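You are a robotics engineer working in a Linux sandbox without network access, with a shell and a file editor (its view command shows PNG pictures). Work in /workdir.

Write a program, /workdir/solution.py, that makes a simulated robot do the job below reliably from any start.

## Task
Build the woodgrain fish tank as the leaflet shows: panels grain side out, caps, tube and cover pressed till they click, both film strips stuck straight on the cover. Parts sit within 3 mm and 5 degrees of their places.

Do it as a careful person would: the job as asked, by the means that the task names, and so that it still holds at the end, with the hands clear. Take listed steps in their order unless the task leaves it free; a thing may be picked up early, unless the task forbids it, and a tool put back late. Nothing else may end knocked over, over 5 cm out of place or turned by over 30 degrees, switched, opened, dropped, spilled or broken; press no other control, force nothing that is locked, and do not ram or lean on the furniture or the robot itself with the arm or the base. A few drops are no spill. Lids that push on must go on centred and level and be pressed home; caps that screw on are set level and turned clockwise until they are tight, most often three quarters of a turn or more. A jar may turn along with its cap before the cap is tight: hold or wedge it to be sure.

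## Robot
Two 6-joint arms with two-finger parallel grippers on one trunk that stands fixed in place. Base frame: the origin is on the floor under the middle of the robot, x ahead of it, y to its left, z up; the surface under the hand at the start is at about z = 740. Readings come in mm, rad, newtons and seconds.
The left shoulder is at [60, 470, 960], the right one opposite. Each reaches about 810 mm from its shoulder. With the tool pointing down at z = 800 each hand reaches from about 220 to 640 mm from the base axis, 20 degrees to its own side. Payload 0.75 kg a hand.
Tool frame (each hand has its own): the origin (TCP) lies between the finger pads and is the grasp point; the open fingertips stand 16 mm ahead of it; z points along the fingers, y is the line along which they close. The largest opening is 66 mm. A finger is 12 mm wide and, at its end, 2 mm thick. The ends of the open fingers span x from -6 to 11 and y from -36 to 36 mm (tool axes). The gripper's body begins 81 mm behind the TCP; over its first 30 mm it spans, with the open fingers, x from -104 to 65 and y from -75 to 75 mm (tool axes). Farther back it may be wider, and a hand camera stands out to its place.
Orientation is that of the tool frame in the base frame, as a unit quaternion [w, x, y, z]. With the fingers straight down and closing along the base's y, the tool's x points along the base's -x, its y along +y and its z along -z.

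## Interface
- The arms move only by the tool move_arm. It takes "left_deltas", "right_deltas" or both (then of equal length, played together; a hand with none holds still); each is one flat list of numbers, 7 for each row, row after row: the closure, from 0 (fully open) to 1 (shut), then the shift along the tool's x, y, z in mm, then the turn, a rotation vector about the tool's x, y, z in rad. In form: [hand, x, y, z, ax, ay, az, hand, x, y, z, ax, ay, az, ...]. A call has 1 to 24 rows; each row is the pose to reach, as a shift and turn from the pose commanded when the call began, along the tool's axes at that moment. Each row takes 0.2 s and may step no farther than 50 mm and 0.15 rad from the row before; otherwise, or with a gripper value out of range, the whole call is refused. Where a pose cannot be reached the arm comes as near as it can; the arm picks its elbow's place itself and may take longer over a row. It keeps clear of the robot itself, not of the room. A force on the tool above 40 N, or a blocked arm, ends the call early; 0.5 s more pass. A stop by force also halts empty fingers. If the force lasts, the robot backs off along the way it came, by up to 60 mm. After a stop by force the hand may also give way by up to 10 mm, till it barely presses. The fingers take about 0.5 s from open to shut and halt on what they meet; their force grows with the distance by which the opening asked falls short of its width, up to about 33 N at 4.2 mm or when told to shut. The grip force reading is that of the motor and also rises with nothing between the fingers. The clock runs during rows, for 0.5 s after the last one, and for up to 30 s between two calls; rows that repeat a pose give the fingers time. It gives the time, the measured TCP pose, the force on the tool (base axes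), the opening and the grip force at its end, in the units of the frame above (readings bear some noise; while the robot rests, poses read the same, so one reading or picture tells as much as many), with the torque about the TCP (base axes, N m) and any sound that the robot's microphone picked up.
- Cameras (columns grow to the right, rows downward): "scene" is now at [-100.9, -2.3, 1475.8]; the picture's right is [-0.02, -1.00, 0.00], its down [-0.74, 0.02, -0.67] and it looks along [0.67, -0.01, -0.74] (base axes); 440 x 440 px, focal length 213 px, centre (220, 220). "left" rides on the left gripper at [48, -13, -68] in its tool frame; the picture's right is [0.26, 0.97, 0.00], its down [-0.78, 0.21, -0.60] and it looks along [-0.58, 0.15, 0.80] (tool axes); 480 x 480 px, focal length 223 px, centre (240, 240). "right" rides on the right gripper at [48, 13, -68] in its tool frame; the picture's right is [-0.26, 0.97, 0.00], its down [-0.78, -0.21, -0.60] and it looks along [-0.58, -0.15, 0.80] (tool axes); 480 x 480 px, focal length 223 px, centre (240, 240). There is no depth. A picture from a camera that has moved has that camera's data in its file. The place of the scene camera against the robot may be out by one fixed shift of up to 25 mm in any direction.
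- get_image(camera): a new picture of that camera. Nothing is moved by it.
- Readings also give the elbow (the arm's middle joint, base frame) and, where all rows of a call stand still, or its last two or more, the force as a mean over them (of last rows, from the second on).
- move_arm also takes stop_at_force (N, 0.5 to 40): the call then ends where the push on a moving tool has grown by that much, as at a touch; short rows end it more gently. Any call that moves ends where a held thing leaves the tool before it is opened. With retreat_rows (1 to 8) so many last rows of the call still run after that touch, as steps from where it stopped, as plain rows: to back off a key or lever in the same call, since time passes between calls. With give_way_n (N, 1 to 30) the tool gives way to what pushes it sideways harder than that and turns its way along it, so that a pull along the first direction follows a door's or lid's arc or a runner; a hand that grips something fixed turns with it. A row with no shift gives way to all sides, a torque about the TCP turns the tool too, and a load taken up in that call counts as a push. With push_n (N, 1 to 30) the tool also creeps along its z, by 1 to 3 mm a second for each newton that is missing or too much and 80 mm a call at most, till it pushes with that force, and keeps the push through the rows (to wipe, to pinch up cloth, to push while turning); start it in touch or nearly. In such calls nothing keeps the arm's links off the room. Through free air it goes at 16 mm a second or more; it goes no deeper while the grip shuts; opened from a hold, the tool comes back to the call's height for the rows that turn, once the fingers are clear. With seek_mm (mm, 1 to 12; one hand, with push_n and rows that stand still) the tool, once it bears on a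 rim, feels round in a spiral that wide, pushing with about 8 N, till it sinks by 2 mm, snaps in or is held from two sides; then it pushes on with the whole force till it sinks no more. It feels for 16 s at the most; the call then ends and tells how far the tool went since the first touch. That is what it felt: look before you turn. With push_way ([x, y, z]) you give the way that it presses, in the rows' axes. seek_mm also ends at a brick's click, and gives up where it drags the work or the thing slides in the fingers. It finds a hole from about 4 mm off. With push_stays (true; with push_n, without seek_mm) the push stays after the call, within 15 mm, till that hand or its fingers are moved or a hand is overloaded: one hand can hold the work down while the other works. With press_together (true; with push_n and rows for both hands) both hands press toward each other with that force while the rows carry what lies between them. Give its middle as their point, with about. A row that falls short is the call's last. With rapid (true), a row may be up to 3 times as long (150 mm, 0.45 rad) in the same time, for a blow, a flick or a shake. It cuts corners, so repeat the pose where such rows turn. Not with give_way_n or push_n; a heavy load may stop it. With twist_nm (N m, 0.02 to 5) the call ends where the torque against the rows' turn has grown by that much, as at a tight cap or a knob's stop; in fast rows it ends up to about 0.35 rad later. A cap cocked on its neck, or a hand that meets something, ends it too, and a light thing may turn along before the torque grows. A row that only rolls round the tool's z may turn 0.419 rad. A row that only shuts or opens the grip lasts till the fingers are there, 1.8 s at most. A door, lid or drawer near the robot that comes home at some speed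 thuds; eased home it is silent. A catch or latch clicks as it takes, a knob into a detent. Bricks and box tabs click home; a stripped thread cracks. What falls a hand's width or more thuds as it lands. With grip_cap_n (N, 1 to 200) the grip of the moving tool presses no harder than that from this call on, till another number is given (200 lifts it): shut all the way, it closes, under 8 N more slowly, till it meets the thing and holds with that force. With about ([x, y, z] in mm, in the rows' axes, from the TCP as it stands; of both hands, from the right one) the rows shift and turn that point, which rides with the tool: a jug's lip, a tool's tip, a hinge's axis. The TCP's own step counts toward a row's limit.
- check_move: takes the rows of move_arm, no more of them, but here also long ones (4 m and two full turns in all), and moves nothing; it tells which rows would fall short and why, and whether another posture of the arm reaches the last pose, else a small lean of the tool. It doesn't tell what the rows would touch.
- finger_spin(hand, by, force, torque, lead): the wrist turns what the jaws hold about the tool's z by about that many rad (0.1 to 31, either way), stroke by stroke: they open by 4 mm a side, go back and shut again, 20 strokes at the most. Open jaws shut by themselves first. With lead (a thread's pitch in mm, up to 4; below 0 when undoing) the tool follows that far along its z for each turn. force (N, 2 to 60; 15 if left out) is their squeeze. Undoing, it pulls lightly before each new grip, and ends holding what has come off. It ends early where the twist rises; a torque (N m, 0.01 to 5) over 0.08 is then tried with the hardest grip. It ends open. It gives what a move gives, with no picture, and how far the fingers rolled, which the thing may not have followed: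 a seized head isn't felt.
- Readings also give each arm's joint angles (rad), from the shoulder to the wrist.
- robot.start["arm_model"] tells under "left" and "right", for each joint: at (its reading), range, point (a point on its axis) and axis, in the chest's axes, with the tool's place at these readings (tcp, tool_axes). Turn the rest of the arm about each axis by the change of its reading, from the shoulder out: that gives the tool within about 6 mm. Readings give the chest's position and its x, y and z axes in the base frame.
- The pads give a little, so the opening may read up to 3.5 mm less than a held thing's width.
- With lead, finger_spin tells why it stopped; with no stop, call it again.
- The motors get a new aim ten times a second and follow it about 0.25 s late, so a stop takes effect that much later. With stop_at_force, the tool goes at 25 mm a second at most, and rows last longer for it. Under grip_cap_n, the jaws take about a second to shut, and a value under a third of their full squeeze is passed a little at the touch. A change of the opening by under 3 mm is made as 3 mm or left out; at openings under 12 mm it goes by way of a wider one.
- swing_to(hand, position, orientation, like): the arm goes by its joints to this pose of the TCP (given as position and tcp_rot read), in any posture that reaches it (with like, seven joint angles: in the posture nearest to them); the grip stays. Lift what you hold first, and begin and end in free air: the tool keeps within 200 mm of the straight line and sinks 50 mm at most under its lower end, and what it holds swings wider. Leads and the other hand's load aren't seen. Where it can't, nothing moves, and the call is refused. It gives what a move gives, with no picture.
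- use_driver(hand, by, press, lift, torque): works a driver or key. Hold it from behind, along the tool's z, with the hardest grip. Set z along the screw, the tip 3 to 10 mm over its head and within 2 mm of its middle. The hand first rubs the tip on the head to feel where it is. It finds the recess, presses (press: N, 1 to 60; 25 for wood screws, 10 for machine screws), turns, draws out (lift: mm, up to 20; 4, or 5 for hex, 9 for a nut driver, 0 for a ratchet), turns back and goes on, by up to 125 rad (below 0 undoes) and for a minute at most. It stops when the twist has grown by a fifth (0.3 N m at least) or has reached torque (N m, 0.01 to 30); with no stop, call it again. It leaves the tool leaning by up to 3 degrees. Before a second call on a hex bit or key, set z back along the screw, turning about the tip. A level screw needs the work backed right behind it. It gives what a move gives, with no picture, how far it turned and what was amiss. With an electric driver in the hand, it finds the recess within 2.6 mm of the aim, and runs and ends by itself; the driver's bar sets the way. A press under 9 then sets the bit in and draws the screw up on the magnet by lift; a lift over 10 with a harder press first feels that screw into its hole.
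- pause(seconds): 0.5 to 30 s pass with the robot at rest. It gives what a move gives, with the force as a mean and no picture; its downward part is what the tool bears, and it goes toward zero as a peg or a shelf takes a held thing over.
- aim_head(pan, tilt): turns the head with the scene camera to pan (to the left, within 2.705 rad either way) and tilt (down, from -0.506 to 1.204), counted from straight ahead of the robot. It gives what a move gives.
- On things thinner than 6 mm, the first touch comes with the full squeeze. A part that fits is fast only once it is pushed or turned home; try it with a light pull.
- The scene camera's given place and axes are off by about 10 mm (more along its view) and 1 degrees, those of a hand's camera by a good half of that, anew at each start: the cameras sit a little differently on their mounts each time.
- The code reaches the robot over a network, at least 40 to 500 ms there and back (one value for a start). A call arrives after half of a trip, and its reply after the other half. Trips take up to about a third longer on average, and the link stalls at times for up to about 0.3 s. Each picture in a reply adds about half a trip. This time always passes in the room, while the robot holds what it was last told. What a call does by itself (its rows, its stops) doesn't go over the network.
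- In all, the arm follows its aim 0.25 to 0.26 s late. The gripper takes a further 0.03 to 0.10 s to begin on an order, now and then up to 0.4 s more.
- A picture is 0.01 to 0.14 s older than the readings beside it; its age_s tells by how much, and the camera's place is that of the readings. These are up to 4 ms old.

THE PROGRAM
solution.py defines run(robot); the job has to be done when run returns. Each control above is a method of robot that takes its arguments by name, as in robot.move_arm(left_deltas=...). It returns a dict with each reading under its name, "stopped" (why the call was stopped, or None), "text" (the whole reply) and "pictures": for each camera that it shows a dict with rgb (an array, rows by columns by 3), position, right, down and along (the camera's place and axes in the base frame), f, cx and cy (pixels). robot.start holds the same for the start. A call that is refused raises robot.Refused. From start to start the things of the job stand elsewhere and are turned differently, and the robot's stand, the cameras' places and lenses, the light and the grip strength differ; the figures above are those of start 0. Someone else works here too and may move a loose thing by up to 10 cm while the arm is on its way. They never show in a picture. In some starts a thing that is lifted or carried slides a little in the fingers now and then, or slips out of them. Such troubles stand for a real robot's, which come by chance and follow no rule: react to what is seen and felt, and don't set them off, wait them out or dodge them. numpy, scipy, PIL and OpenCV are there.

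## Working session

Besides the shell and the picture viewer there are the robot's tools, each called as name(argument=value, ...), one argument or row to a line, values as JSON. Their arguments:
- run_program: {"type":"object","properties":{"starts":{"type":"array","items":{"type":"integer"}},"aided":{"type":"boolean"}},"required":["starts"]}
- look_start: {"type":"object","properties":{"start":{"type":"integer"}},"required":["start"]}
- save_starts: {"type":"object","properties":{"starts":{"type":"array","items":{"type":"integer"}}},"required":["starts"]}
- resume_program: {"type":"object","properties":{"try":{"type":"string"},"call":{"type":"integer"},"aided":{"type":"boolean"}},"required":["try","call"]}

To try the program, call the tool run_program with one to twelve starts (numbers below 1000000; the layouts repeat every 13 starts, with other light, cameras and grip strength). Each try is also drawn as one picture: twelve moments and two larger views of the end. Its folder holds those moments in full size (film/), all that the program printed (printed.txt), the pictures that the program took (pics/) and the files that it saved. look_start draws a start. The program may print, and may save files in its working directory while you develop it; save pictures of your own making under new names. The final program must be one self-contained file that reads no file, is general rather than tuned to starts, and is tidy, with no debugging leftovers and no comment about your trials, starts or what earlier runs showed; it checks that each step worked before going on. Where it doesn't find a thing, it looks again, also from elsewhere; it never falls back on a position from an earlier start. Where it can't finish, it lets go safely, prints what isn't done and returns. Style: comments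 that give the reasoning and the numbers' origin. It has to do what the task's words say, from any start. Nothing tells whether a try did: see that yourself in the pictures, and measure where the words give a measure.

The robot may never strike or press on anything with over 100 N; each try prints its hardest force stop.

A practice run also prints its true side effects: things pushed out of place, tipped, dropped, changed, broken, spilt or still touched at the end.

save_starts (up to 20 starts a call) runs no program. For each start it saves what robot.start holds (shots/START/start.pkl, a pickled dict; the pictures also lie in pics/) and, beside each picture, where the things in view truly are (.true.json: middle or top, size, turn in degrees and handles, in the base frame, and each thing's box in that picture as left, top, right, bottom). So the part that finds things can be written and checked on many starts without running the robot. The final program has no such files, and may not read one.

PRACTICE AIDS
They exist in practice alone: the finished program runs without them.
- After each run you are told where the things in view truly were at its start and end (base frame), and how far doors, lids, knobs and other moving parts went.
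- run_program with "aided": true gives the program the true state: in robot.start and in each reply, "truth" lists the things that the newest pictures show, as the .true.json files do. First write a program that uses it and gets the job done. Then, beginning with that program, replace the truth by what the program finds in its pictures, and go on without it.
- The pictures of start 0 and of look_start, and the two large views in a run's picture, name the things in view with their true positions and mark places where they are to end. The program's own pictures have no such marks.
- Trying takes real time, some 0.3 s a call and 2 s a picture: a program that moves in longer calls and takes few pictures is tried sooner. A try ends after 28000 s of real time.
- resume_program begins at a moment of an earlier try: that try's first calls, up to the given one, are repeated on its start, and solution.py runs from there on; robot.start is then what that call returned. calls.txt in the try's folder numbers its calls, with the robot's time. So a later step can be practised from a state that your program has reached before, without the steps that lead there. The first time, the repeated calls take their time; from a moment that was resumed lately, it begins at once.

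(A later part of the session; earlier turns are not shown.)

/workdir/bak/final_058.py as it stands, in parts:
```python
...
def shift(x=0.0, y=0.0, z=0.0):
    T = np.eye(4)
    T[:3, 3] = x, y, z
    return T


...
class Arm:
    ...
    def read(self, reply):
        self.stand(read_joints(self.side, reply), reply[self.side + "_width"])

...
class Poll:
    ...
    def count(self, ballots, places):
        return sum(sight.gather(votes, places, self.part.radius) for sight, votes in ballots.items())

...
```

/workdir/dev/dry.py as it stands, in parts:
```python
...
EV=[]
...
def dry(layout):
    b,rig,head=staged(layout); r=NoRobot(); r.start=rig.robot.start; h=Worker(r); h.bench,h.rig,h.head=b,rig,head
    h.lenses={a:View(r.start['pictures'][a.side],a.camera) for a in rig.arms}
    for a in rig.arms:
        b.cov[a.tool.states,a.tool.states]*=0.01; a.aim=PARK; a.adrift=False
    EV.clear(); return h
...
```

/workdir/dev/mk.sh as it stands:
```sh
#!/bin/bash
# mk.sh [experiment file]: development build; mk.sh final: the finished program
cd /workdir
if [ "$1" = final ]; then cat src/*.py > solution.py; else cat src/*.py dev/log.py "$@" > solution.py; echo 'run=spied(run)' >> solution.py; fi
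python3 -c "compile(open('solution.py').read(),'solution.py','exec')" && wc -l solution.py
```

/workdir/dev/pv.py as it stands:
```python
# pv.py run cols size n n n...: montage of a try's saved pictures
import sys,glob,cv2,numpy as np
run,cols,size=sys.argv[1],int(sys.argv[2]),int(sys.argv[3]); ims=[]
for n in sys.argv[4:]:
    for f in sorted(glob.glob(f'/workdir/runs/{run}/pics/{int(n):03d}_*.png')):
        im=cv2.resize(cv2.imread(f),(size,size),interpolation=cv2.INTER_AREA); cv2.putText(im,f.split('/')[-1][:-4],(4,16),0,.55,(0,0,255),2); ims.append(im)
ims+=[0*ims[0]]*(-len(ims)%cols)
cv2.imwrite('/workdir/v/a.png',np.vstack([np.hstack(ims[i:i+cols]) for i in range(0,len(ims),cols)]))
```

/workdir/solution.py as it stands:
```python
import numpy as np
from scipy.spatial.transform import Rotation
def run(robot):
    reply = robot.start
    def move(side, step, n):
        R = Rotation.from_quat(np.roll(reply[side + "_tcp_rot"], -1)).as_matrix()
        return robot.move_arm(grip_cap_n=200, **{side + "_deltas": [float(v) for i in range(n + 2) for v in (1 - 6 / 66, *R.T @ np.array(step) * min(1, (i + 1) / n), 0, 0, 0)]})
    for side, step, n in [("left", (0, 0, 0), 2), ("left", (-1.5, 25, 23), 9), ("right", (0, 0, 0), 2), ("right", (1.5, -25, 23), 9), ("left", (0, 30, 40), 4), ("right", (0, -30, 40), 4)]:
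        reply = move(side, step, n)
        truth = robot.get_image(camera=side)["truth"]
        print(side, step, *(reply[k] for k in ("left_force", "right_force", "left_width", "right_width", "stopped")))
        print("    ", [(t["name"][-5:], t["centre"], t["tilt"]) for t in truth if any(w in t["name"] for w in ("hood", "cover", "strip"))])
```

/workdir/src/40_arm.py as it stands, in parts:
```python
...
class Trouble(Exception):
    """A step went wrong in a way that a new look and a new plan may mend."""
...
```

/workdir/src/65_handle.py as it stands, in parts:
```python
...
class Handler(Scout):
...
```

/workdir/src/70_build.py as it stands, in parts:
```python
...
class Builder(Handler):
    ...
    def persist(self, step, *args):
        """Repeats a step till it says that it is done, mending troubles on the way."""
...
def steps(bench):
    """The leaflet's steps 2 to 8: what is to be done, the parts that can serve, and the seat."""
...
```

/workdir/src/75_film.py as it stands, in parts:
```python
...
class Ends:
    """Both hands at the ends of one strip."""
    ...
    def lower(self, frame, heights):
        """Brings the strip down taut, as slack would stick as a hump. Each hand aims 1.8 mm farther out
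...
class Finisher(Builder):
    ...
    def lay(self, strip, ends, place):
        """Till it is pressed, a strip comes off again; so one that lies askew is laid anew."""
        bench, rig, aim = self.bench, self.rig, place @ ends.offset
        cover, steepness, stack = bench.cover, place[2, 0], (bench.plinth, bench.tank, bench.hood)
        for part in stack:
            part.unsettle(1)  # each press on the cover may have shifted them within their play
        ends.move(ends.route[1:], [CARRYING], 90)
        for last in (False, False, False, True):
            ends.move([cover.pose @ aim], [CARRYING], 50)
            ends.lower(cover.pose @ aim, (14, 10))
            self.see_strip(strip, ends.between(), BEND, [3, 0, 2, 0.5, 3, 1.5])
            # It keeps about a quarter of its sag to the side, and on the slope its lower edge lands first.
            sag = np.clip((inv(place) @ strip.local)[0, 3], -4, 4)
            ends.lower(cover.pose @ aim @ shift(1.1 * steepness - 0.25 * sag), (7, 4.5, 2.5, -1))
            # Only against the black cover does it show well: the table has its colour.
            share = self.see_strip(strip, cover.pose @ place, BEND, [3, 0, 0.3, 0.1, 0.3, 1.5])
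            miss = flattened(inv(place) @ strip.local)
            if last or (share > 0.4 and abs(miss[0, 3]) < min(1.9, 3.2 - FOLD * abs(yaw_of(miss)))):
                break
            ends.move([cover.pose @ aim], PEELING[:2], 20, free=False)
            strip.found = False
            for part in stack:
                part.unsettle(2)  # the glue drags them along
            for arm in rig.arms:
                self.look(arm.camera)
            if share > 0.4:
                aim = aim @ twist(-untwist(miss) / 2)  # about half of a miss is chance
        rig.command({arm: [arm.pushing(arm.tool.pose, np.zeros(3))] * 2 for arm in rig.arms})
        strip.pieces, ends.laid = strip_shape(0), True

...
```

```bash
cd /workdir && python3 - <<'E'
p='src/75_film.py'; s=open(p).read()
old='''            ends.lower(cover.pose @ aim @ shift(1.1 * steepness - 0.25 * sag), (7, 4.5, 2.5, -1))
'''
new='''            for height in (7, 4.5, 2.5, -1):
                try:
                    ends.lower(cover.pose @ aim @ shift(1.1 * steepness - 0.25 * sag), [height])
                except Trouble:
                    last = True  # after a hard touch the glue holds fast: lifted again, the strip would take the hood along
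'''
assert s.count(old)==1; s=s.replace(old,new)
open(p,'w').write(s)
E
dev/mk.sh final && diff solution.py bak/final_058.py; grep -n "adrift" -B3 -A6 src/6*.py src/7*.py | cut -c1-175; stat -c '%y %n' runs/057_start2*/printed.txt | cut -c12-19,36-; awk '{ if (length($0)>135) print FILENAME": "FNR }' solution.py; cat dev/t_dry.py; head -40 dev/dry.py
```

```text
2756 solution.py
2605,2609c2605
<             for height in (7, 4.5, 2.5, -1):
<                 try:
<                     ends.lower(cover.pose @ aim @ shift(1.1 * steepness - 0.25 * sag), [height])
<                 except Trouble:
<                     last = True  # after a hard touch the glue holds fast: lifted again, the strip would take the hood along
---
>             ends.lower(cover.pose @ aim @ shift(1.1 * steepness - 0.25 * sag), (7, 4.5, 2.5, -1))
src/60_skills.py-49-    def stand_aside(self, arm):
src/60_skills.py-50-        """Takes an arm out of the other's way."""
src/60_skills.py-51-        self.travel(arm, np.r_[0.1, PARK[1:3], arm.tool.angles[3:] if arm.held else PARK[3:]])
src/60_skills.py:52:        if arm.adrift:
src/60_skills.py-53-            self.rig.swing(arm, arm.aim)
src/60_skills.py-54-
src/60_skills.py-55-    def nearer_arm(self, point):
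src/60_skills.py-56-        return self.rig.left if point[1] > 0 else self.rig.right
src/60_skills.py-57-
src/60_skills.py-58-    def make_way_for(self, arm):
10:13:00 runs/057_start222/printed.txt
10:09:57 runs/057_start223/printed.txt
10:51:08 runs/057_start224/printed.txt
10:10:28 runs/057_start225/printed.txt
10:20:44 runs/057_start226/printed.txt
10:14:00 runs/057_start227/printed.txt
10:11:46 runs/057_start228/printed.txt
10:15:44 runs/057_start229/printed.txt
10:11:30 runs/057_start230/printed.txt
10:10:16 runs/057_start231/printed.txt
10:13:07 runs/057_start232/printed.txt
10:13:59 runs/057_start233/printed.txt
exec(open('/workdir/dev/dry.py').read())
if len(sys.argv)<3: Handler.watch=lambda s,a,*x: None
def at_(h):
    P=inv(h.bench.board.pose)@h.bench.plinth.pose; return f'({P[0,3]:.0f},{P[1,3]:.0f},{yaw_of(P)/DEG:.0f})'
def prep(h):
    t=time.time(); n=len(EV); h.persist(h.prepare); EV[n:]=[e for e in EV[n:] if e[0]!='!']; sv=h.bench.save()
    try: es=''.join('.' if not np.isfinite(e) else str(int(e)) for e in h.efforts_ahead())
    except Trouble: es='film!'
    h.bench.restore(sv); EV.append(f'{at_(h)}[{es},{time.time()-t:.0f}s]')
for s in map(int,sys.argv[1].split(',')):
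    h=dry(s); b=h.bench; t=time.time()
    try:
        prep(h)
        for name,parts,seat in steps(b):
            if b.tank in parts: prep(h)
            h.persist(h.advance,parts,seat)
        for pl in FILM_PLACES.values(): h.persist(h.lay_film,pl); h.persist(h.press_film,pl)
        EV.append('OK')
    except Trouble: pass
    print(s,*[k for k,_ in itertools.groupby(EV)],f'{time.time()-t:.0f}s',flush=True)
# the real planner with ideal motion and perfect knowledge
exec(open('/workdir/dev/ck.py').read())
import time,types
EV=[]
def follow(s,paths,*a,**k):
    for arm,p in paths.items():
        if not np.isfinite(arm.strain(np.array(p))).all(): EV.append('!limit')
        arm.stand(arm.reading_for(p[-1]),arm.width); arm.aim=arm.tool.joints
    return True
def command(s,tracks,**k):
    for arm in tracks: arm.stand(arm.tool.joints,max(arm.opening,arm.grasp.width if arm.held else 0))
    return True
Rig.follow,Rig.command=follow,command; Arm.feels=lambda s,g: True
Scout.look=lambda s,c: types.SimpleNamespace(supports=collections.defaultdict(lambda:(1,50)))
def press(s,a,most): s.rig.clicks+=most==36; most==36 and EV.append(f"P{a.side[0]}{np.degrees(np.arccos(-a.tool.pose[2,2])):.0f}")
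Builder.press=press
def see_strip(s,strip,pose,bend,sig): strip.pieces,strip.found,strip.seated=strip_shape(bend),True,True; strip.put(s.bench.cover,inv(s.bench.cover.pose)@pose,sig); return True
Finisher.see_strip=see_strip
def tr(n,f):
    g=getattr(Finisher,n)
    def w(*a,**k):
        EV.append(f(*a)); r=g(*a,**k)
        for x in a[0].rig.arms: command(None,[x])
        return r
    setattr(Finisher,n,w)
tr('pick',lambda s,p,a,g:p.name.split()[-1][:3]+a.side[0].upper()); tr('slide',lambda s,p,l:'slide'); tr('hand_over',lambda *a:'>ho'); tr('set_down',lambda *a:'>set'); tr('peel',lambda *a:'film')
def ti(s,*a): Exception.__init__(s,*a); EV.append(f'!{a[0]}')
Trouble.__init__=ti
def dry(layout):
    b,rig,head=staged(layout); r=NoRobot(); r.start=rig.robot.start; h=Worker(r); h.bench,h.rig,h.head=b,rig,head
    h.lenses={a:View(r.start['pictures'][a.side],a.camera) for a in rig.arms}
    for a in rig.arms:
        b.cov[a.tool.states,a.tool.states]*=0.01; a.aim=PARK; a.adrift=False
    EV.clear(); return h
Scout.search=lambda s,*a: None
Ends.lower=lambda s,f,hs: s.move([f],[(0,0,hs[-1])],20)
```

```bash
cd /workdir && head -5 dev/ck.py && cat > /tmp/t_stop.py <<'E'
exec(open('/workdir/dev/dry.py').read())
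Handler.watch=lambda s,a,*x: None
seen=[]
def lower(s,f,hs):
    seen.append(tuple(hs))
    if list(hs)==[4.5]: raise Trouble('injected stop')
    s.move([f],[(0,0,hs[-1])],20)
Ends.lower=lower
tb=Finisher.take_back
Finisher.take_back=lambda s,e:(EV.append('TAKE_BACK'),tb(s,e))
h=dry(2); b=h.bench
h.persist(h.prepare)
for name,parts,seat in steps(b):
    if b.tank in parts: h.persist(h.prepare)
    h.persist(h.advance,parts,seat)
EV.clear()
for pl in FILM_PLACES.values(): h.persist(h.lay_film,pl); h.persist(h.press_film,pl)
print(EV,seen,[s.seated for s in b.strips])
E
time timeout 240 python3 /tmp/t_stop.py; dev/mk.sh final; python3 -m pyflakes solution.py 2>&1 | head -3; cp solution.py bak/final_062.py; tar czf bak/28.tgz src
```

```text
# offline: h=at('018_start7/ck393.pkl')
exec(open('/workdir/dev/fake.py').read())
np.set_printoptions(precision=1,suppress=True,linewidth=200)
class NoRobot:
    Refused=KeyError
['film', '!injected stop', 'film', '!injected stop'] [(20, 20, 20, 20), (14, 10), (7,), (4.5,), (2.5,), (-1,), (20, 20, 20, 20), (14, 10), (7,), (4.5,), (2.5,), (-1,)] [True, True]
2756 solution.py
python3.13: No module named pyflakes
real	0m30.841s
user	0m30.411s
sys	0m0.275s
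```

run_program(
  starts=[237,238,239,240,241,242,243,244,245,246,247,248],
  aided=false,
)

```text
start 237: the program ran to its end; ended at 1222 s after 591 calls; force stops 0; side effects: none; picture: runs/062_start237/film.png
truly, at the start (base frame, mm): fish tank plinth middle [546.0, 25.0, 777.0], turned -81.0 degrees; long woodgrain panel middle [444.0, 280.0, 777.0], turned -90.0 degrees; long woodgrain panel middle [482.0, 280.0, 777.0], turned -90.0 degrees; short woodgrain panel middle [368.0, 280.0, 777.0], turned -90.0 degrees; short woodgrain panel middle [406.0, 280.0, 777.0], turned -90.0 degrees; small clear tank middle [587.0, 270.0, 809.0], turned -90.0 degrees; small tank hood middle [676.0, -338.0, 763.0], turned -94.0 degrees; small woodgrain film strip middle [360.0, 0.0, 772.0], turned -90.0 degrees; small woodgrain film strip middle [415.0, 0.0, 772.0], turned -90.0 degrees; corner cap middle [384.0, 86.0, 758.0], turned -150.0 degrees; corner cap middle [561.0, -138.0, 758.0], turned 163.0 degrees; corner cap middle [519.0, -217.0, 758.0], turned 96.0 degrees; corner cap middle [592.0, -173.0, 758.0], turned 12.0 degrees; lamp tube middle [385.0, -300.0, 768.0], turned -90.0 degrees; light cover middle [467.0, -300.0, 764.0], turned -90.0 degrees; waxed film block middle [388.0, 0.0, 761.0], turned -90.0 degrees
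truly, at the end (base frame, mm): fish tank plinth middle [519.0, -11.0, 777.0], turned -93.0 degrees; long woodgrain panel middle [453.0, -7.0, 777.0], turned -93.0 degrees; short woodgrain panel middle [525.0, 96.0, 777.0], turned 177.0 degrees; short woodgrain panel middle [514.0, -117.0, 777.0], turned -3.0 degrees; small clear tank middle [518.0, -11.0, 817.0], turned -93.0 degrees; small tank hood middle [519.0, -12.0, 887.0], turned -93.0 degrees; small woodgrain film strip middle [560.0, -12.0, 911.0], turned -93.0 degrees; small woodgrain film strip middle [532.0, -12.0, 900.0], turned -93.0 degrees; corner cap middle [458.0, 101.0, 807.0], turned 152.0 degrees; corner cap middle [446.0, -114.0, 807.0], turned 85.0 degrees; light cover middle [549.0, -13.0, 896.0], turned -93.0 degrees; wooden tube rest middle [385.0, -300.0, 761.0], turned -91.0 degrees; wooden panel stand middle [423.0, 281.0, 758.0], turned -90.0 degrees
The fish tank is built.

start 238: the program ran to its end; ended at 1096 s after 558 calls; force stops 0; side effects: none; picture: runs/062_start238/film.png
truly, at the start (base frame, mm): fish tank plinth middle [534.0, 95.0, 777.0], turned -90.0 degrees; long woodgrain panel middle [394.0, 380.0, 777.0], turned -90.0 degrees; long woodgrain panel middle [432.0, 380.0, 777.0], turned -90.0 degrees; short woodgrain panel middle [318.0, 380.0, 777.0], turned -90.0 degrees; short woodgrain panel middle [356.0, 380.0, 777.0], turned -90.0 degrees; small clear tank middle [537.0, 370.0, 809.0], turned -90.0 degrees; small tank hood middle [589.0, -282.0, 764.0], turned -117.0 degrees; small woodgrain film strip middle [310.0, 100.0, 772.0], turned -90.0 degrees; small woodgrain film strip middle [365.0, 100.0, 772.0], turned -90.0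 degrees; corner cap middle [336.0, 9.0, 758.0], turned -164.0 degrees; corner cap middle [550.0, -68.0, 758.0], turned 78.0 degrees; corner cap middle [587.0, -45.0, 758.0], turned -172.0 degrees; corner cap middle [433.0, -65.0, 758.0], turned -135.0 degrees; lamp tube middle [335.0, -200.0, 768.0], turned -90.0 degrees; light cover middle [417.0, -200.0, 764.0], turned -90.0 degrees; wooden tube rest middle [335.0, -200.0, 761.0], turned -90.0 degrees
truly, at the end (base frame, mm): fish tank plinth middle [478.0, 90.0, 777.0], turned -87.0 degrees; long woodgrain panel middle [411.0, 87.0, 777.0], turned -87.0 degrees; small clear tank middle [477.0, 90.0, 817.0], turned -87.0 degrees; small tank hood middle [478.0, 91.0, 887.0], turned -87.0 degrees; small woodgrain film strip middle [519.0, 94.0, 911.0], turned -87.0 degrees; small woodgrain film strip middle [491.0, 91.0, 901.0], turned -87.0 degrees; light cover middle [508.0, 93.0, 896.0], turned -87.0 degrees; wooden panel stand middle [373.0, 381.0, 758.0], turned -90.0 degrees; wooden tube rest middle [333.0, -200.0, 761.0], turned -90.0 degrees; folded teal t-shirt middle [479.0, -669.0, 769.0], turned -89.0 degrees; folded teal t-shirt middle [496.0, -664.0, 749.0], turned -91.0 degrees
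The fish tank is built.

start 239: the program ran to its end; ended at 1247 s after 615 calls; force stops 0; side effects: none; picture: runs/062_start239/film.png
truly, at the start (base frame, mm): fish tank plinth middle [483.0, 122.0, 777.0], turned -84.0 degrees; long woodgrain panel middle [394.0, 380.0, 777.0], turned -90.0 degrees; long woodgrain panel middle [432.0, 380.0, 777.0], turned -90.0 degrees; short woodgrain panel middle [318.0, 380.0, 777.0], turned -90.0 degrees; short woodgrain panel middle [356.0, 380.0, 777.0], turned -90.0 degrees; small clear tank middle [537.0, 370.0, 809.0], turned -90.0 degrees; small tank hood middle [599.0, -252.0, 764.0], turned 179.0 degrees; small woodgrain film strip middle [310.0, 100.0, 772.0], turned -90.0 degrees; small woodgrain film strip middle [365.0, 100.0, 772.0], turned -90.0 degrees; corner cap middle [323.0, -89.0, 758.0], turned 101.0 degrees; corner cap middle [588.0, -48.0, 758.0], turned 33.0 degrees; corner cap middle [605.0, -101.0, 758.0], turned -17.0 degrees; corner cap middle [633.0, -131.0, 748.0], turned -104.0 degrees; lamp tube middle [335.0, -200.0, 768.0], turned -90.0 degrees; light cover middle [417.0, -200.0, 764.0], turned -90.0 degrees; wooden tube rest middle [335.0, -200.0, 761.0], turned -90.0 degrees
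truly, at the end (base frame, mm): fish tank plinth middle [476.0, 88.0, 777.0], turned -91.0 degrees; long woodgrain panel middle [409.0, 89.0, 777.0], turned -91.0 degrees; small clear tank middle [476.0, 89.0, 817.0], turned -91.0 degrees; small tank hood middle [477.0, 90.0, 887.0], turned -91.0 degrees; small woodgrain film strip middle [521.0, 88.0, 912.0], turned -91.0 degrees; small woodgrain film strip middle [491.0, 90.0, 901.0], turned -92.0 degrees; light cover middle [507.0, 89.0, 896.0], turned -91.0 degrees; wooden panel stand middle [375.0, 380.0, 758.0], turned -90.0 degrees; wooden tube rest middle [337.0, -200.0, 761.0], turned -89.0 degrees; folded teal t-shirt middle [479.0, -669.0, 769.0], turned -89.0 degrees; folded teal t-shirt middle [496.0, -664.0, 749.0], turned -91.0 degrees
The fish tank is built.

start 240: the program ran to its end; ended at 1488 s after 619 calls; force stops 0; side effects: none; picture: runs/062_start240/film.png
truly, at the start (base frame, mm): fish tank plinth middle [545.0, 19.0, 777.0], turned -85.0 degrees; long woodgrain panel middle [444.0, 280.0, 777.0], turned -90.0 degrees; long woodgrain panel middle [482.0, 280.0, 777.0], turned -90.0 degrees; short woodgrain panel middle [368.0, 280.0, 777.0], turned -90.0 degrees; short woodgrain panel middle [406.0, 280.0, 777.0], turned -90.0 degrees; small clear tank middle [587.0, 270.0, 809.0], turned -90.0 degrees; small tank hood middle [627.0, -358.0, 764.0], turned 102.0 degrees; small woodgrain film strip middle [360.0, 0.0, 772.0], turned -90.0 degrees; small woodgrain film strip middle [415.0, 0.0, 772.0], turned -90.0 degrees; corner cap middle [327.0, -169.0, 758.0], turned -146.0 degrees; corner cap middle [559.0, -188.0, 758.0], turned -172.0 degrees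; corner cap middle [492.0, -154.0, 758.0], turned 127.0 degrees; corner cap middle [618.0, -175.0, 758.0], turned -91.0 degrees; lamp tube middle [385.0, -300.0, 768.0], turned -90.0 degrees; light cover middle [467.0, -300.0, 764.0], turned -90.0 degrees; wooden tube rest middle [385.0, -300.0, 761.0], turned -90.0 degrees
truly, at the end (base frame, mm): fish tank plinth middle [520.0, -20.0, 777.0], turned -94.0 degrees; long woodgrain panel middle [453.0, -14.0, 777.0], turned -94.0 degrees; short woodgrain panel middle [513.0, -126.0, 777.0], turned -4.0 degrees; short woodgrain panel middle [529.0, 87.0, 777.0], turned 175.0 degrees; small clear tank middle [521.0, -19.0, 817.0], turned -94.0 degrees; small tank hood middle [522.0, -18.0, 887.0], turned -94.0 degrees; small woodgrain film strip middle [563.0, -20.0, 911.0], turned -93.0 degrees; small woodgrain film strip middle [534.0, -20.0, 900.0], turned -94.0 degrees; corner cap middle [461.0, 93.0, 807.0], turned 166.0 degrees; corner cap middle [445.0, -122.0, 807.0], turned -24.0 degrees; light cover middle [552.0, -20.0, 896.0], turned -94.0 degrees; wooden tube rest middle [387.0, -300.0, 761.0], turned -90.0 degrees; wooden panel stand middle [423.0, 281.0, 758.0], turned -90.0 degrees
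The fish tank is built.

start 241: the program ran to its end; ended at 1149 s after 592 calls; force stops 0; side effects: none; picture: runs/062_start241/film.png
truly, at the start (base frame, mm): fish tank plinth middle [531.0, 50.0, 777.0], turned -94.0 degrees; long woodgrain panel middle [394.0, 330.0, 777.0], turned -90.0 degrees; long woodgrain panel middle [432.0, 330.0, 777.0], turned -90.0 degrees; short woodgrain panel middle [318.0, 330.0, 777.0], turned -90.0 degrees; short woodgrain panel middle [356.0, 330.0, 777.0], turned -90.0 degrees; small clear tank middle [537.0, 320.0, 809.0], turned -90.0 degrees; small tank hood middle [572.0, -307.0, 764.0], turned -83.0 degrees; small woodgrain film strip middle [310.0, 50.0, 772.0], turned -90.0 degrees; small woodgrain film strip middle [365.0, 50.0, 772.0], turned -90.0 degrees; corner cap middle [276.0, -162.0, 758.0], turned -51.0 degrees; corner cap middle [478.0, -156.0, 758.0], turned 42.0 degrees; corner cap middle [544.0, -163.0, 758.0], turned 115.0 degrees; corner cap middle [501.0, -98.0, 758.0], turned -176.0 degrees; lamp tube middle [335.0, -250.0, 768.0], turned -90.0 degrees; light cover middle [417.0, -250.0, 764.0], turned -90.0 degrees; wooden tube rest middle [335.0, -250.0, 761.0], turned -90.0 degrees
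truly, at the end (base frame, mm): fish tank plinth middle [482.0, 43.0, 777.0], turned -87.0 degrees; long woodgrain panel middle [415.0, 40.0, 777.0], turned -87.0 degrees; short woodgrain panel middle [486.0, -63.0, 777.0], turned 3.0 degrees; small clear tank middle [482.0, 44.0, 817.0], turned -87.0 degrees; small tank hood middle [483.0, 45.0, 887.0], turned -87.0 degrees; small woodgrain film strip middle [523.0, 46.0, 911.0], turned -86.0 degrees; small woodgrain film strip middle [497.0, 46.0, 901.0], turned -86.0 degrees; corner cap middle [420.0, -68.0, 807.0], turned 81.0 degrees; light cover middle [513.0, 47.0, 896.0], turned -87.0 degrees; wooden panel stand middle [378.0, 331.0, 758.0], turned -90.0 degrees; wooden tube rest middle [335.0, -250.0, 761.0], turned -90.0 degrees; folded teal t-shirt middle [479.0, -719.0, 769.0], turned -89.0 degrees; folded teal t-shirt middle [496.0, -714.0, 749.0], turned -91.0 degrees
The fish tank is built.

start 242: the program ran to its end; ended at 1165 s after 577 calls; force stops 0; side effects: none; picture: runs/062_start242/film.png
truly, at the start (base frame, mm): fish tank plinth middle [565.0, 31.0, 777.0], turned 88.0 degrees; long woodgrain panel middle [444.0, 330.0, 777.0], turned -90.0 degrees; long woodgrain panel middle [482.0, 330.0, 777.0], turned -90.0 degrees; short woodgrain panel middle [368.0, 330.0, 777.0], turned -90.0 degrees; short woodgrain panel middle [406.0, 330.0, 777.0], turned -90.0 degrees; small clear tank middle [587.0, 320.0, 809.0], turned -90.0 degrees; small tank hood middle [612.0, -297.0, 764.0], turned -96.0 degrees; small woodgrain film strip middle [360.0, 50.0, 772.0], turned -90.0 degrees; small woodgrain film strip middle [415.0, 50.0, 772.0], turned -90.0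 degrees; corner cap middle [373.0, -40.0, 758.0], turned -10.0 degrees; corner cap middle [415.0, -102.0, 758.0], turned -90.0 degrees; corner cap middle [615.0, -139.0, 758.0], turned 172.0 degrees; corner cap middle [576.0, -116.0, 758.0], turned 153.0 degrees; lamp tube middle [385.0, -250.0, 768.0], turned -90.0 degrees; light cover middle [467.0, -250.0, 764.0], turned -90.0 degrees; wooden tube rest middle [385.0, -250.0, 761.0], turned -90.0 degrees
truly, at the end (base frame, mm): fish tank plinth middle [516.0, 35.0, 777.0], turned 90.0 degrees; long woodgrain panel middle [449.0, 36.0, 777.0], turned -90.0 degrees; short woodgrain panel middle [515.0, -71.0, 777.0], turned 0.0 degrees; short woodgrain panel middle [516.0, 142.0, 777.0], turned 180.0 degrees; small clear tank middle [516.0, 34.0, 817.0], turned -90.0 degrees; small tank hood middle [517.0, 35.0, 887.0], turned -90.0 degrees; small woodgrain film strip middle [557.0, 34.0, 911.0], turned -90.0 degrees; small woodgrain film strip middle [528.0, 37.0, 900.0], turned -89.0 degrees; corner cap middle [448.0, 143.0, 807.0], turned 130.0 degrees; light cover middle [547.0, 35.0, 896.0], turned -90.0 degrees; wooden panel stand middle [425.0, 330.0, 758.0], turned -90.0 degrees; wooden tube rest middle [387.0, -250.0, 761.0], turned -90.0 degrees; folded teal t-shirt middle [529.0, -719.0, 769.0], turned -89.0 degrees
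The fish tank is built.

start 243: the program ran to its end; ended at 1186 s after 607 calls; force stops 0; side effects: none; picture: runs/062_start243/film.png
truly, at the start (base frame, mm): fish tank plinth middle [483.0, 58.0, 777.0], turned 87.0 degrees; long woodgrain panel middle [395.0, 324.0, 777.0], turned -90.0 degrees; long woodgrain panel middle [433.0, 324.0, 777.0], turned -90.0 degrees; short woodgrain panel middle [319.0, 324.0, 777.0], turned -90.0 degrees; short woodgrain panel middle [357.0, 324.0, 777.0], turned -90.0 degrees; small clear tank middle [538.0, 313.0, 809.0], turned -90.0 degrees; small tank hood middle [538.0, -257.0, 764.0], turned -90.0 degrees; small woodgrain film strip middle [309.0, 44.0, 772.0], turned -90.0 degrees; small woodgrain film strip middle [364.0, 44.0, 772.0], turned -90.0 degrees; corner cap middle [287.0, -153.0, 758.0], turned 79.0 degrees; corner cap middle [385.0, -129.0, 758.0], turned 89.0 degrees; corner cap middle [566.0, -88.0, 758.0], turned 179.0 degrees; corner cap middle [439.0, -131.0, 758.0], turned 167.0 degrees; lamp tube middle [333.0, -256.0, 768.0], turned -90.0 degrees; light cover middle [415.0, -256.0, 764.0], turned -90.0 degrees; waxed film block middle [337.0, 44.0, 761.0], turned -90.0 degrees
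truly, at the end (base frame, mm): fish tank plinth middle [478.0, 36.0, 777.0], turned 92.0 degrees; long woodgrain panel middle [411.0, 34.0, 777.0], turned -88.0 degrees; short woodgrain panel middle [473.0, 143.0, 777.0], turned -178.0 degrees; short woodgrain panel middle [483.0, -71.0, 777.0], turned 3.0 degrees; small clear tank middle [479.0, 36.0, 817.0], turned -88.0 degrees; small tank hood middle [480.0, 36.0, 887.0], turned -88.0 degrees; small woodgrain film strip middle [521.0, 38.0, 911.0], turned -88.0 degrees; small woodgrain film strip middle [492.0, 36.0, 900.0], turned -88.0 degrees; corner cap middle [406.0, 140.0, 807.0], turned -171.0 degrees; light cover middle [509.0, 38.0, 896.0], turned -88.0 degrees; wooden panel stand middle [379.0, 323.0, 758.0], turned -90.0 degrees; wooden tube rest middle [333.0, -256.0, 761.0], turned -90.0 degrees; folded teal t-shirt middle [479.0, -719.0, 769.0], turned -89.0 degrees; folded teal t-shirt middle [496.0, -714.0, 749.0], turned -91.0 degrees
The fish tank is built.

start 244: the program ran to its end; ended at 1401 s after 590 calls; force stops 0; side effects: none; picture: runs/062_start244/film.png
truly, at the start (base frame, mm): fish tank plinth middle [500.0, 50.0, 777.0], turned -90.0 degrees; long woodgrain panel middle [394.0, 330.0, 777.0], turned -90.0 degrees; long woodgrain panel middle [432.0, 330.0, 777.0], turned -90.0 degrees; short woodgrain panel middle [318.0, 330.0, 777.0], turned -90.0 degrees; short woodgrain panel middle [356.0, 330.0, 777.0], turned -90.0 degrees; small clear tank middle [537.0, 320.0, 809.0], turned -90.0 degrees; small tank hood middle [590.0, -252.0, 764.0], turned -5.0 degrees; small woodgrain film strip middle [310.0, 50.0, 772.0], turned -90.0 degrees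; small woodgrain film strip middle [365.0, 50.0, 772.0], turned -90.0 degrees; corner cap middle [286.0, -157.0, 758.0], turned 114.0 degrees; corner cap middle [426.0, -113.0, 758.0], turned -43.0 degrees; corner cap middle [525.0, -123.0, 758.0], turned 102.0 degrees; corner cap middle [471.0, -126.0, 758.0], turned 11.0 degrees; lamp tube middle [335.0, -250.0, 768.0], turned -90.0 degrees; light cover middle [417.0, -250.0, 764.0], turned -90.0 degrees; wooden tube rest middle [335.0, -250.0, 761.0], turned -90.0 degrees
truly, at the end (base frame, mm): fish tank plinth middle [473.0, 38.0, 777.0], turned -90.0 degrees; long woodgrain panel middle [406.0, 38.0, 777.0], turned -90.0 degrees; short woodgrain panel middle [472.0, 144.0, 777.0], turned -180.0 degrees; short woodgrain panel middle [473.0, -69.0, 777.0], turned 0.0 degrees; small clear tank middle [473.0, 39.0, 817.0], turned -90.0 degrees; small tank hood middle [474.0, 38.0, 887.0], turned -90.0 degrees; small woodgrain film strip middle [516.0, 39.0, 912.0], turned -89.0 degrees; small woodgrain film strip middle [488.0, 38.0, 902.0], turned -90.0 degrees; corner cap middle [405.0, 145.0, 807.0], turned 151.0 degrees; light cover middle [504.0, 39.0, 896.0], turned -89.0 degrees; wooden panel stand middle [375.0, 330.0, 758.0], turned -90.0 degrees; wooden tube rest middle [335.0, -250.0, 761.0], turned -90.0 degrees; folded teal t-shirt middle [479.0, -719.0, 769.0], turned -89.0 degrees; folded teal t-shirt middle [496.0, -714.0, 749.0], turned -91.0 degrees
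The fish tank is built.

start 245: the program ran to its end; ended at 1248 s after 587 calls; force stops 0; side effects: none; picture: runs/062_start245/film.png
truly, at the start (base frame, mm): fish tank plinth middle [500.0, 50.0, 777.0], turned -90.0 degrees; long woodgrain panel middle [394.0, 330.0, 777.0], turned -90.0 degrees; long woodgrain panel middle [432.0, 330.0, 777.0], turned -90.0 degrees; short woodgrain panel middle [318.0, 330.0, 777.0], turned -90.0 degrees; short woodgrain panel middle [356.0, 330.0, 777.0], turned -90.0 degrees; small clear tank middle [537.0, 320.0, 809.0], turned -90.0 degrees; small tank hood middle [641.0, -266.0, 763.0], turned 5.0 degrees; small woodgrain film strip middle [310.0, 50.0, 772.0], turned -90.0 degrees; small woodgrain film strip middle [365.0, 50.0, 772.0], turned -90.0 degrees; corner cap middle [356.0, -74.0, 758.0], turned -114.0 degrees; corner cap middle [513.0, -93.0, 758.0], turned -157.0 degrees; corner cap middle [422.0, -114.0, 758.0], turned -76.0 degrees; corner cap middle [596.0, -125.0, 758.0], turned 163.0 degrees; lamp tube middle [335.0, -250.0, 768.0], turned -90.0 degrees; light cover middle [451.0, -264.0, 764.0], turned 101.0 degrees; waxed film block middle [338.0, 50.0, 761.0], turned -90.0 degrees
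truly, at the end (base frame, mm): fish tank plinth middle [473.0, 36.0, 777.0], turned -89.0 degrees; long woodgrain panel middle [539.0, 37.0, 777.0], turned 91.0 degrees; long woodgrain panel middle [406.0, 36.0, 777.0], turned -89.0 degrees; short woodgrain panel middle [474.0, -71.0, 777.0], turned 1.0 degrees; short woodgrain panel middle [471.0, 143.0, 777.0], turned -179.0 degrees; small clear tank middle [474.0, 36.0, 817.0], turned -89.0 degrees; small tank hood middle [475.0, 36.0, 887.0], turned -89.0 degrees; small woodgrain film strip middle [516.0, 36.0, 912.0], turned -89.0 degrees; small woodgrain film strip middle [487.0, 36.0, 900.0], turned -89.0 degrees; corner cap middle [404.0, 143.0, 807.0], turned -179.0 degrees; light cover middle [505.0, 36.0, 896.0], turned -89.0 degrees; wooden panel stand middle [376.0, 330.0, 758.0], turned -90.0 degrees; wooden tube rest middle [336.0, -250.0, 761.0], turned -90.0 degrees; folded teal t-shirt middle [479.0, -719.0, 769.0], turned -89.0 degrees; folded teal t-shirt middle [496.0, -714.0, 749.0], turned -91.0 degrees
The fish tank is built.

start 246: the program ran to its end; ended at 1295 s after 561 calls; force stops 0; side effects: none; picture: runs/062_start246/film.png
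truly, at the start (base frame, mm): fish tank plinth middle [550.0, 0.0, 777.0], turned -90.0 degrees; long woodgrain panel middle [444.0, 280.0, 777.0], turned -90.0 degrees; long woodgrain panel middle [482.0, 280.0, 777.0], turned -90.0 degrees; short woodgrain panel middle [368.0, 280.0, 777.0], turned -90.0 degrees; short woodgrain panel middle [406.0, 280.0, 777.0], turned -90.0 degrees; small clear tank middle [587.0, 270.0, 809.0], turned -90.0 degrees; small tank hood middle [670.0, -363.0, 764.0], turned -58.0 degrees; small woodgrain film strip middle [360.0, 0.0, 772.0], turned -90.0 degrees; small woodgrain film strip middle [415.0, 0.0, 772.0], turned -90.0 degrees; corner cap middle [329.0, -261.0, 758.0], turned 141.0 degrees; corner cap middle [397.0, -194.0, 758.0], turned -180.0 degrees; corner cap middle [393.0, -143.0, 758.0], turned -158.0 degrees; corner cap middle [631.0, -152.0, 758.0], turned -153.0 degrees; lamp tube middle [385.0, -300.0, 768.0], turned -90.0 degrees; light cover middle [467.0, -300.0, 764.0], turned -90.0 degrees; wooden tube rest middle [385.0, -300.0, 761.0], turned -90.0 degrees
truly, at the end (base frame, mm): fish tank plinth middle [523.0, -35.0, 777.0], turned -94.0 degrees; long woodgrain panel middle [456.0, -30.0, 777.0], turned -94.0 degrees; short woodgrain panel middle [515.0, -141.0, 777.0], turned -4.0 degrees; short woodgrain panel middle [530.0, 72.0, 777.0], turned 176.0 degrees; small clear tank middle [522.0, -34.0, 817.0], turned -94.0 degrees; small tank hood middle [523.0, -34.0, 887.0], turned -94.0 degrees; small woodgrain film strip middle [565.0, -37.0, 911.0], turned -93.0 degrees; small woodgrain film strip middle [535.0, -36.0, 900.0], turned -94.0 degrees; corner cap middle [448.0, -138.0,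 807.0], turned -128.0 degrees; light cover middle [553.0, -36.0, 896.0], turned -94.0 degrees; wooden tube rest middle [387.0, -299.0, 761.0], turned -90.0 degrees; wooden panel stand middle [423.0, 280.0, 758.0], turned -90.0 degrees
The fish tank is built.

start 247: the program ran to its end; ended at 1165 s after 549 calls; force stops 0; side effects: none; picture: runs/062_start247/film.png
truly, at the start (base frame, mm): fish tank plinth middle [509.0, 30.0, 777.0], turned -90.0 degrees; long woodgrain panel middle [394.0, 280.0, 777.0], turned -90.0 degrees; long woodgrain panel middle [432.0, 280.0, 777.0], turned -90.0 degrees; short woodgrain panel middle [318.0, 280.0, 777.0], turned -90.0 degrees; short woodgrain panel middle [356.0, 280.0, 777.0], turned -90.0 degrees; small clear tank middle [537.0, 270.0, 809.0], turned -90.0 degrees; small tank hood middle [530.0, -344.0, 764.0], turned 92.0 degrees; small woodgrain film strip middle [310.0, 0.0, 772.0], turned -90.0 degrees; small woodgrain film strip middle [365.0, 0.0, 772.0], turned -90.0 degrees; corner cap middle [318.0, 111.0, 758.0], turned -24.0 degrees; corner cap middle [344.0, -188.0, 758.0], turned -176.0 degrees; corner cap middle [697.0, -268.0, 749.0], turned 96.0 degrees; corner cap middle [374.0, -146.0, 758.0], turned 137.0 degrees; lamp tube middle [335.0, -300.0, 768.0], turned -90.0 degrees; light cover middle [401.0, -342.0, 764.0], turned 88.0 degrees; wooden tube rest middle [335.0, -300.0, 761.0], turned -90.0 degrees
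truly, at the end (base frame, mm): fish tank plinth middle [471.0, -13.0, 777.0], turned -90.0 degrees; long woodgrain panel middle [404.0, -13.0, 777.0], turned -90.0 degrees; short woodgrain panel middle [472.0, -121.0, 777.0], turned 0.0 degrees; short woodgrain panel middle [470.0, 93.0, 777.0], turned -180.0 degrees; small clear tank middle [471.0, -14.0, 817.0], turned -90.0 degrees; small tank hood middle [472.0, -14.0, 887.0], turned -90.0 degrees; small woodgrain film strip middle [512.0, -14.0, 912.0], turned -89.0 degrees; small woodgrain film strip middle [485.0, -13.0, 901.0], turned -90.0 degrees; light cover middle [502.0, -13.0, 896.0], turned -89.0 degrees; wooden tube rest middle [335.0, -300.0, 761.0], turned -90.0 degrees; wooden panel stand middle [374.0, 281.0, 758.0], turned -90.0 degrees
The fish tank is built.

start 248: the program ran to its end; ended at 1219 s after 610 calls; force stops 0; side effects: none; picture: runs/062_start248/film.png
truly, at the start (base frame, mm): fish tank plinth middle [548.0, 47.0, 777.0], turned -89.0 degrees; long woodgrain panel middle [440.0, 326.0, 777.0], turned -89.0 degrees; long woodgrain panel middle [478.0, 326.0, 777.0], turned -89.0 degrees; short woodgrain panel middle [364.0, 325.0, 777.0], turned -89.0 degrees; short woodgrain panel middle [402.0, 326.0, 777.0], turned -89.0 degrees; small clear tank middle [582.0, 317.0, 809.0], turned -89.0 degrees; small tank hood middle [630.0, -256.0, 764.0], turned -10.0 degrees; small woodgrain film strip middle [358.0, 45.0, 772.0], turned -89.0 degrees; small woodgrain film strip middle [413.0, 46.0, 772.0], turned -89.0 degrees; corner cap middle [366.0, -59.0, 758.0], turned -95.0 degrees; corner cap middle [419.0, -128.0, 758.0], turned 9.0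 degrees; corner cap middle [455.0, -133.0, 758.0], turned -104.0 degrees; corner cap middle [580.0, -110.0, 758.0], turned 71.0 degrees; lamp tube middle [386.0, -255.0, 768.0], turned -89.0 degrees; light cover middle [467.0, -334.0, 764.0], turned -88.0 degrees; waxed film block middle [385.0, 45.0, 761.0], turned -89.0 degrees
truly, at the end (base frame, mm): fish tank plinth middle [518.0, 16.0, 777.0], turned -87.0 degrees; long woodgrain panel middle [451.0, 12.0, 777.0], turned -87.0 degrees; short woodgrain panel middle [511.0, 122.0, 777.0], turned -176.0 degrees; small clear tank middle [518.0, 16.0, 817.0], turned -86.0 degrees; small tank hood middle [519.0, 16.0, 887.0], turned -86.0 degrees; small woodgrain film strip middle [560.0, 19.0, 912.0], turned -87.0 degrees; small woodgrain film strip middle [532.0, 16.0, 901.0], turned -86.0 degrees; corner cap middle [444.0, 119.0, 807.0], turned -63.0 degrees; light cover middle [549.0, 18.0, 896.0], turned -86.0 degrees; wooden panel stand middle [421.0, 326.0, 758.0], turned -89.0 degrees; wooden tube rest middle [387.0, -255.0, 761.0], turned -90.0 degrees; folded teal t-shirt middle [529.0, -719.0, 769.0], turned -89.0 degrees
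The fish tank is built.
```

```bash
cd /workdir; python3 - <<'E'
import numpy as np
# start: cover xyz, yaw, top xyz, yaw, slope xyz, yaw, plinth xy, tank xy, hood xy (as the run reply gives them, in whole mm)
T={237:((549,-13,896),-93,(560,-12,911),-93,(532,-12,900),-93,(519,-11),(518,-11),(519,-12)),
238:((508,93,896),-87,(519,94,911),-87,(491,91,901),-87,(478,90),(477,90),(478,91)),
239:((507,89,896),-91,(521,88,912),-91,(491,90,901),-92,(476,88),(476,89),(477,90)),
240:((552,-20,896),-94,(563,-20,911),-93,(534,-20,900),-94,(520,-20),(521,-19),(522,-18)),
241:((513,47,896),-87,(523,46,911),-86,(497,46,901),-86,(482,43),(482,44),(483,45)),
242:((547,35,896),-90,(557,34,911),-90,(528,37,900),-89,(516,35),(516,34),(517,35)),
243:((509,38,896),-88,(521,38,911),-88,(492,36,900),-88,(478,36),(479,36),(480,36)),
244:((504,39,896),-89,(516,39,912),-89,(488,38,902),-90,(473,38),(473,39),(474,38)),
245:((505,36,896),-89,(516,36,912),-89,(487,36,900),-89,(473,36),(474,36),(475,36)),
246:((553,-36,896),-94,(565,-37,911),-93,(535,-36,900),-94,(523,-35),(522,-34),(523,-34)),
247:((502,-13,896),-89,(512,-14,912),-89,(485,-13,901),-90,(471,-13),(471,-14),(472,-14)),
248:((549,18,896),-86,(560,19,912),-87,(532,16,901),-86,(518,16),(518,16),(519,16))}
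for s,(c,y,t,ty,sl,sy,p,k,h) in T.items():
    a=np.radians(y+90); R=np.array([[np.cos(a),np.sin(a),0],[-np.sin(a),np.cos(a),0],[0,0,1]])
    e1=R@(np.subtract(t,c))-[11,0,15.5]; e2=R@np.subtract(sl,c)-[-17.35,0,4.35]
    print(s,'top',e1.round(1),f'{np.linalg.norm(e1):.1f}',ty-y,'| slope',e2.round(1),f'{np.linalg.norm(e2):.1f}',sy-y,'| tank',f'{np.hypot(*np.subtract(k,p)):.1f}','hood',f'{np.hypot(*np.subtract(h,k)):.1f}')
E
awk '$1>=455' runs/062_start239/calls.txt | awk '{printf "%s:%s ", $1, ($4=="get_image"?"P":"m")}'; echo; ls runs/062_start239/pics | grep png | tail -40 | tr '\n' ' '; ls runs/062_start239/film
```

```text
237 top [-0.1  1.6 -0.5] 1.7 0 | slope [ 0.3  0.1 -0.3] 0.5 0 | tank 1.0 hood 1.4
238 top [ 0.   0.4 -0.5] 0.7 0 | slope [ 0.3 -1.1  0.7] 1.3 0 | tank 1.0 hood 1.4
239 top [ 3.  -0.8  0.5] 3.1 0 | slope [1.3 0.7 0.7] 1.7 -1 | tank 1.0 hood 1.4
240 top [-0.   0.8 -0.5] 0.9 1 | slope [-0.6 -1.3 -0.3] 1.4 0 | tank 1.4 hood 1.4
241 top [-1.1 -1.5 -0.5] 1.9 1 | slope [ 1.3 -0.2  0.7] 1.5 1 | tank 1.0 hood 1.4
242 top [-1.  -1.  -0.5] 1.5 0 | slope [-1.6  2.  -0.3] 2.6 1 | tank 1.0 hood 1.4
243 top [ 1.  -0.4 -0.5] 1.2 0 | slope [ 0.3 -1.4 -0.3] 1.5 0 | tank 1.0 hood 1.0
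244 top [ 1.  -0.2  0.5] 1.1 0 | slope [ 1.3 -0.7  1.7] 2.2 -1 | tank 1.0 hood 1.4
245 top [-0.  -0.2  0.5] 0.5 0 | slope [-0.6  0.3 -0.3] 0.8 0 | tank 1.0 hood 1.0
246 top [ 1.  -0.2 -0.5] 1.2 1 | slope [-0.6 -1.3 -0.3] 1.4 0 | tank 1.4 hood 1.0
247 top [-1.  -1.2  0.5] 1.6 0 | slope [0.4 0.3 0.7] 0.8 -1 | tank 1.0 hood 1.0
248 top [0.  0.2 0.5] 0.6 -1 | slope [ 0.3 -0.8  0.7] 1.1 0 | tank 0.0 hood 1.0
455:m 456:m 457:P 458:m 459:m 460:m 461:m 462:m 463:P 464:P 465:m 466:m 467:P 468:P 469:m 470:m 471:m 472:m 473:m 474:m 475:m 476:m 477:m 478:m 479:m 480:m 481:m 482:m 483:m 484:m 485:m 486:m 487:m 488:m 489:P 490:P 491:m 492:m 493:m 494:m 495:P 496:P 497:m 498:m 499:m 500:m 501:m 502:m 503:m 504:m 505:m 506:m 507:m 508:m 509:m 510:m 511:m 512:m 513:m 514:m 515:m 516:m 517:m 518:m 519:m 520:m 521:m 522:m 523:m 524:m 525:P 526:P 527:m 528:m 529:m 530:m 531:P 532:P 533:m 534:m 535:m 536:P 537:P 538:m 539:m 540:m 541:m 542:m 543:m 544:m 545:m 546:m 547:m 548:m 549:m 550:m 551:m 552:m 553:m 554:m 555:m 556:m 557:m 558:m 559:m 560:m 561:m 562:P 563:P 564:m 565:m 566:m 567:m 568:P 569:P 570:m 571:P 572:P 573:m 574:m 575:m 576:P 577:P 578:m 579:m 580:m 581:m 582:P 583:P 584:m 585:m 586:m 587:m 588:m 589:m 590:m 591:m 592:m 593:m 594:m 595:m 596:m 597:m 598:m 599:m 600:m 601:m 602:m 603:m 604:m 605:m 606:m 607:m 608:m 609:m 610:m 611:m 612:P 613:P 614:m 615:m 
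448_right.png 451_left.png 452_right.png 455_right.png 467_right.png 471_right.png 476_right.png 480_right.png 483_left.png 485_right.png 486_left.png 488_left.png 496_left.png 504_left.png 511_left.png 512_right.png 515_left.png 516_right.png 538_left.png 539_right.png 544_left.png 545_right.png 575_left.png 576_right.png 581_left.png 582_right.png 586_left.png 587_right.png 613_left.png 614_right.png 619_left.png 620_right.png 622_left.png 623_right.png 627_left.png 629_right.png 634_left.png 635_right.png 665_left.png 666_right.png 00_0s.png
01_32s.png
02_96s.png
03_127s.png
04_191s.png
05_277s.png
06_396s.png
07_581s.png
08_809s.png
09_951s.png
10_1112s.png
11_1247s.png
```

View /workdir/runs/062_start239/film.png

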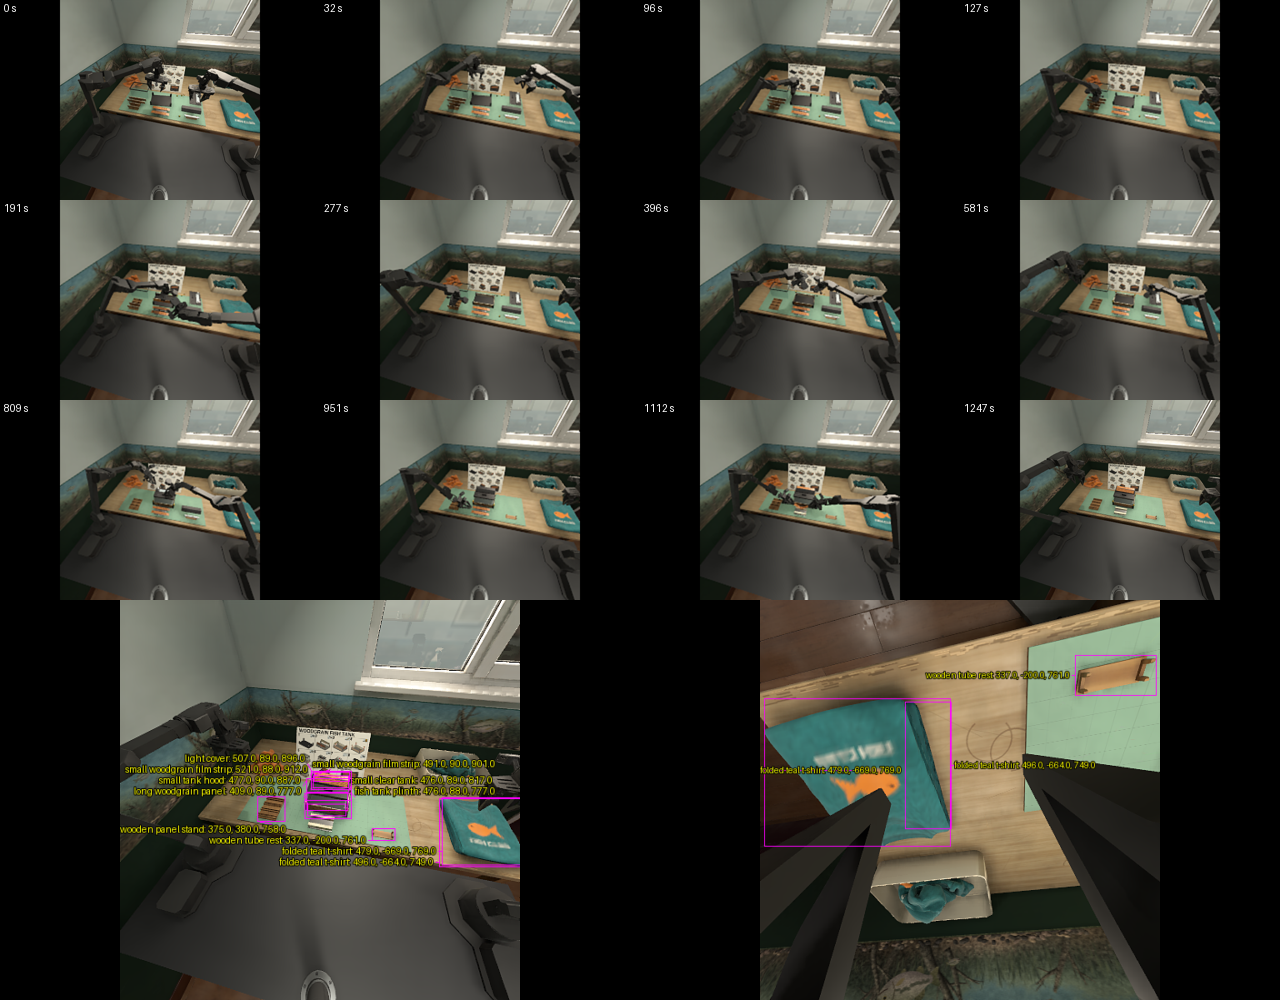

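```bash
cd /workdir && python3 dev/pv.py 062_start239 3 480 544 545 575 576 665 666
```

```text
(no output)
```

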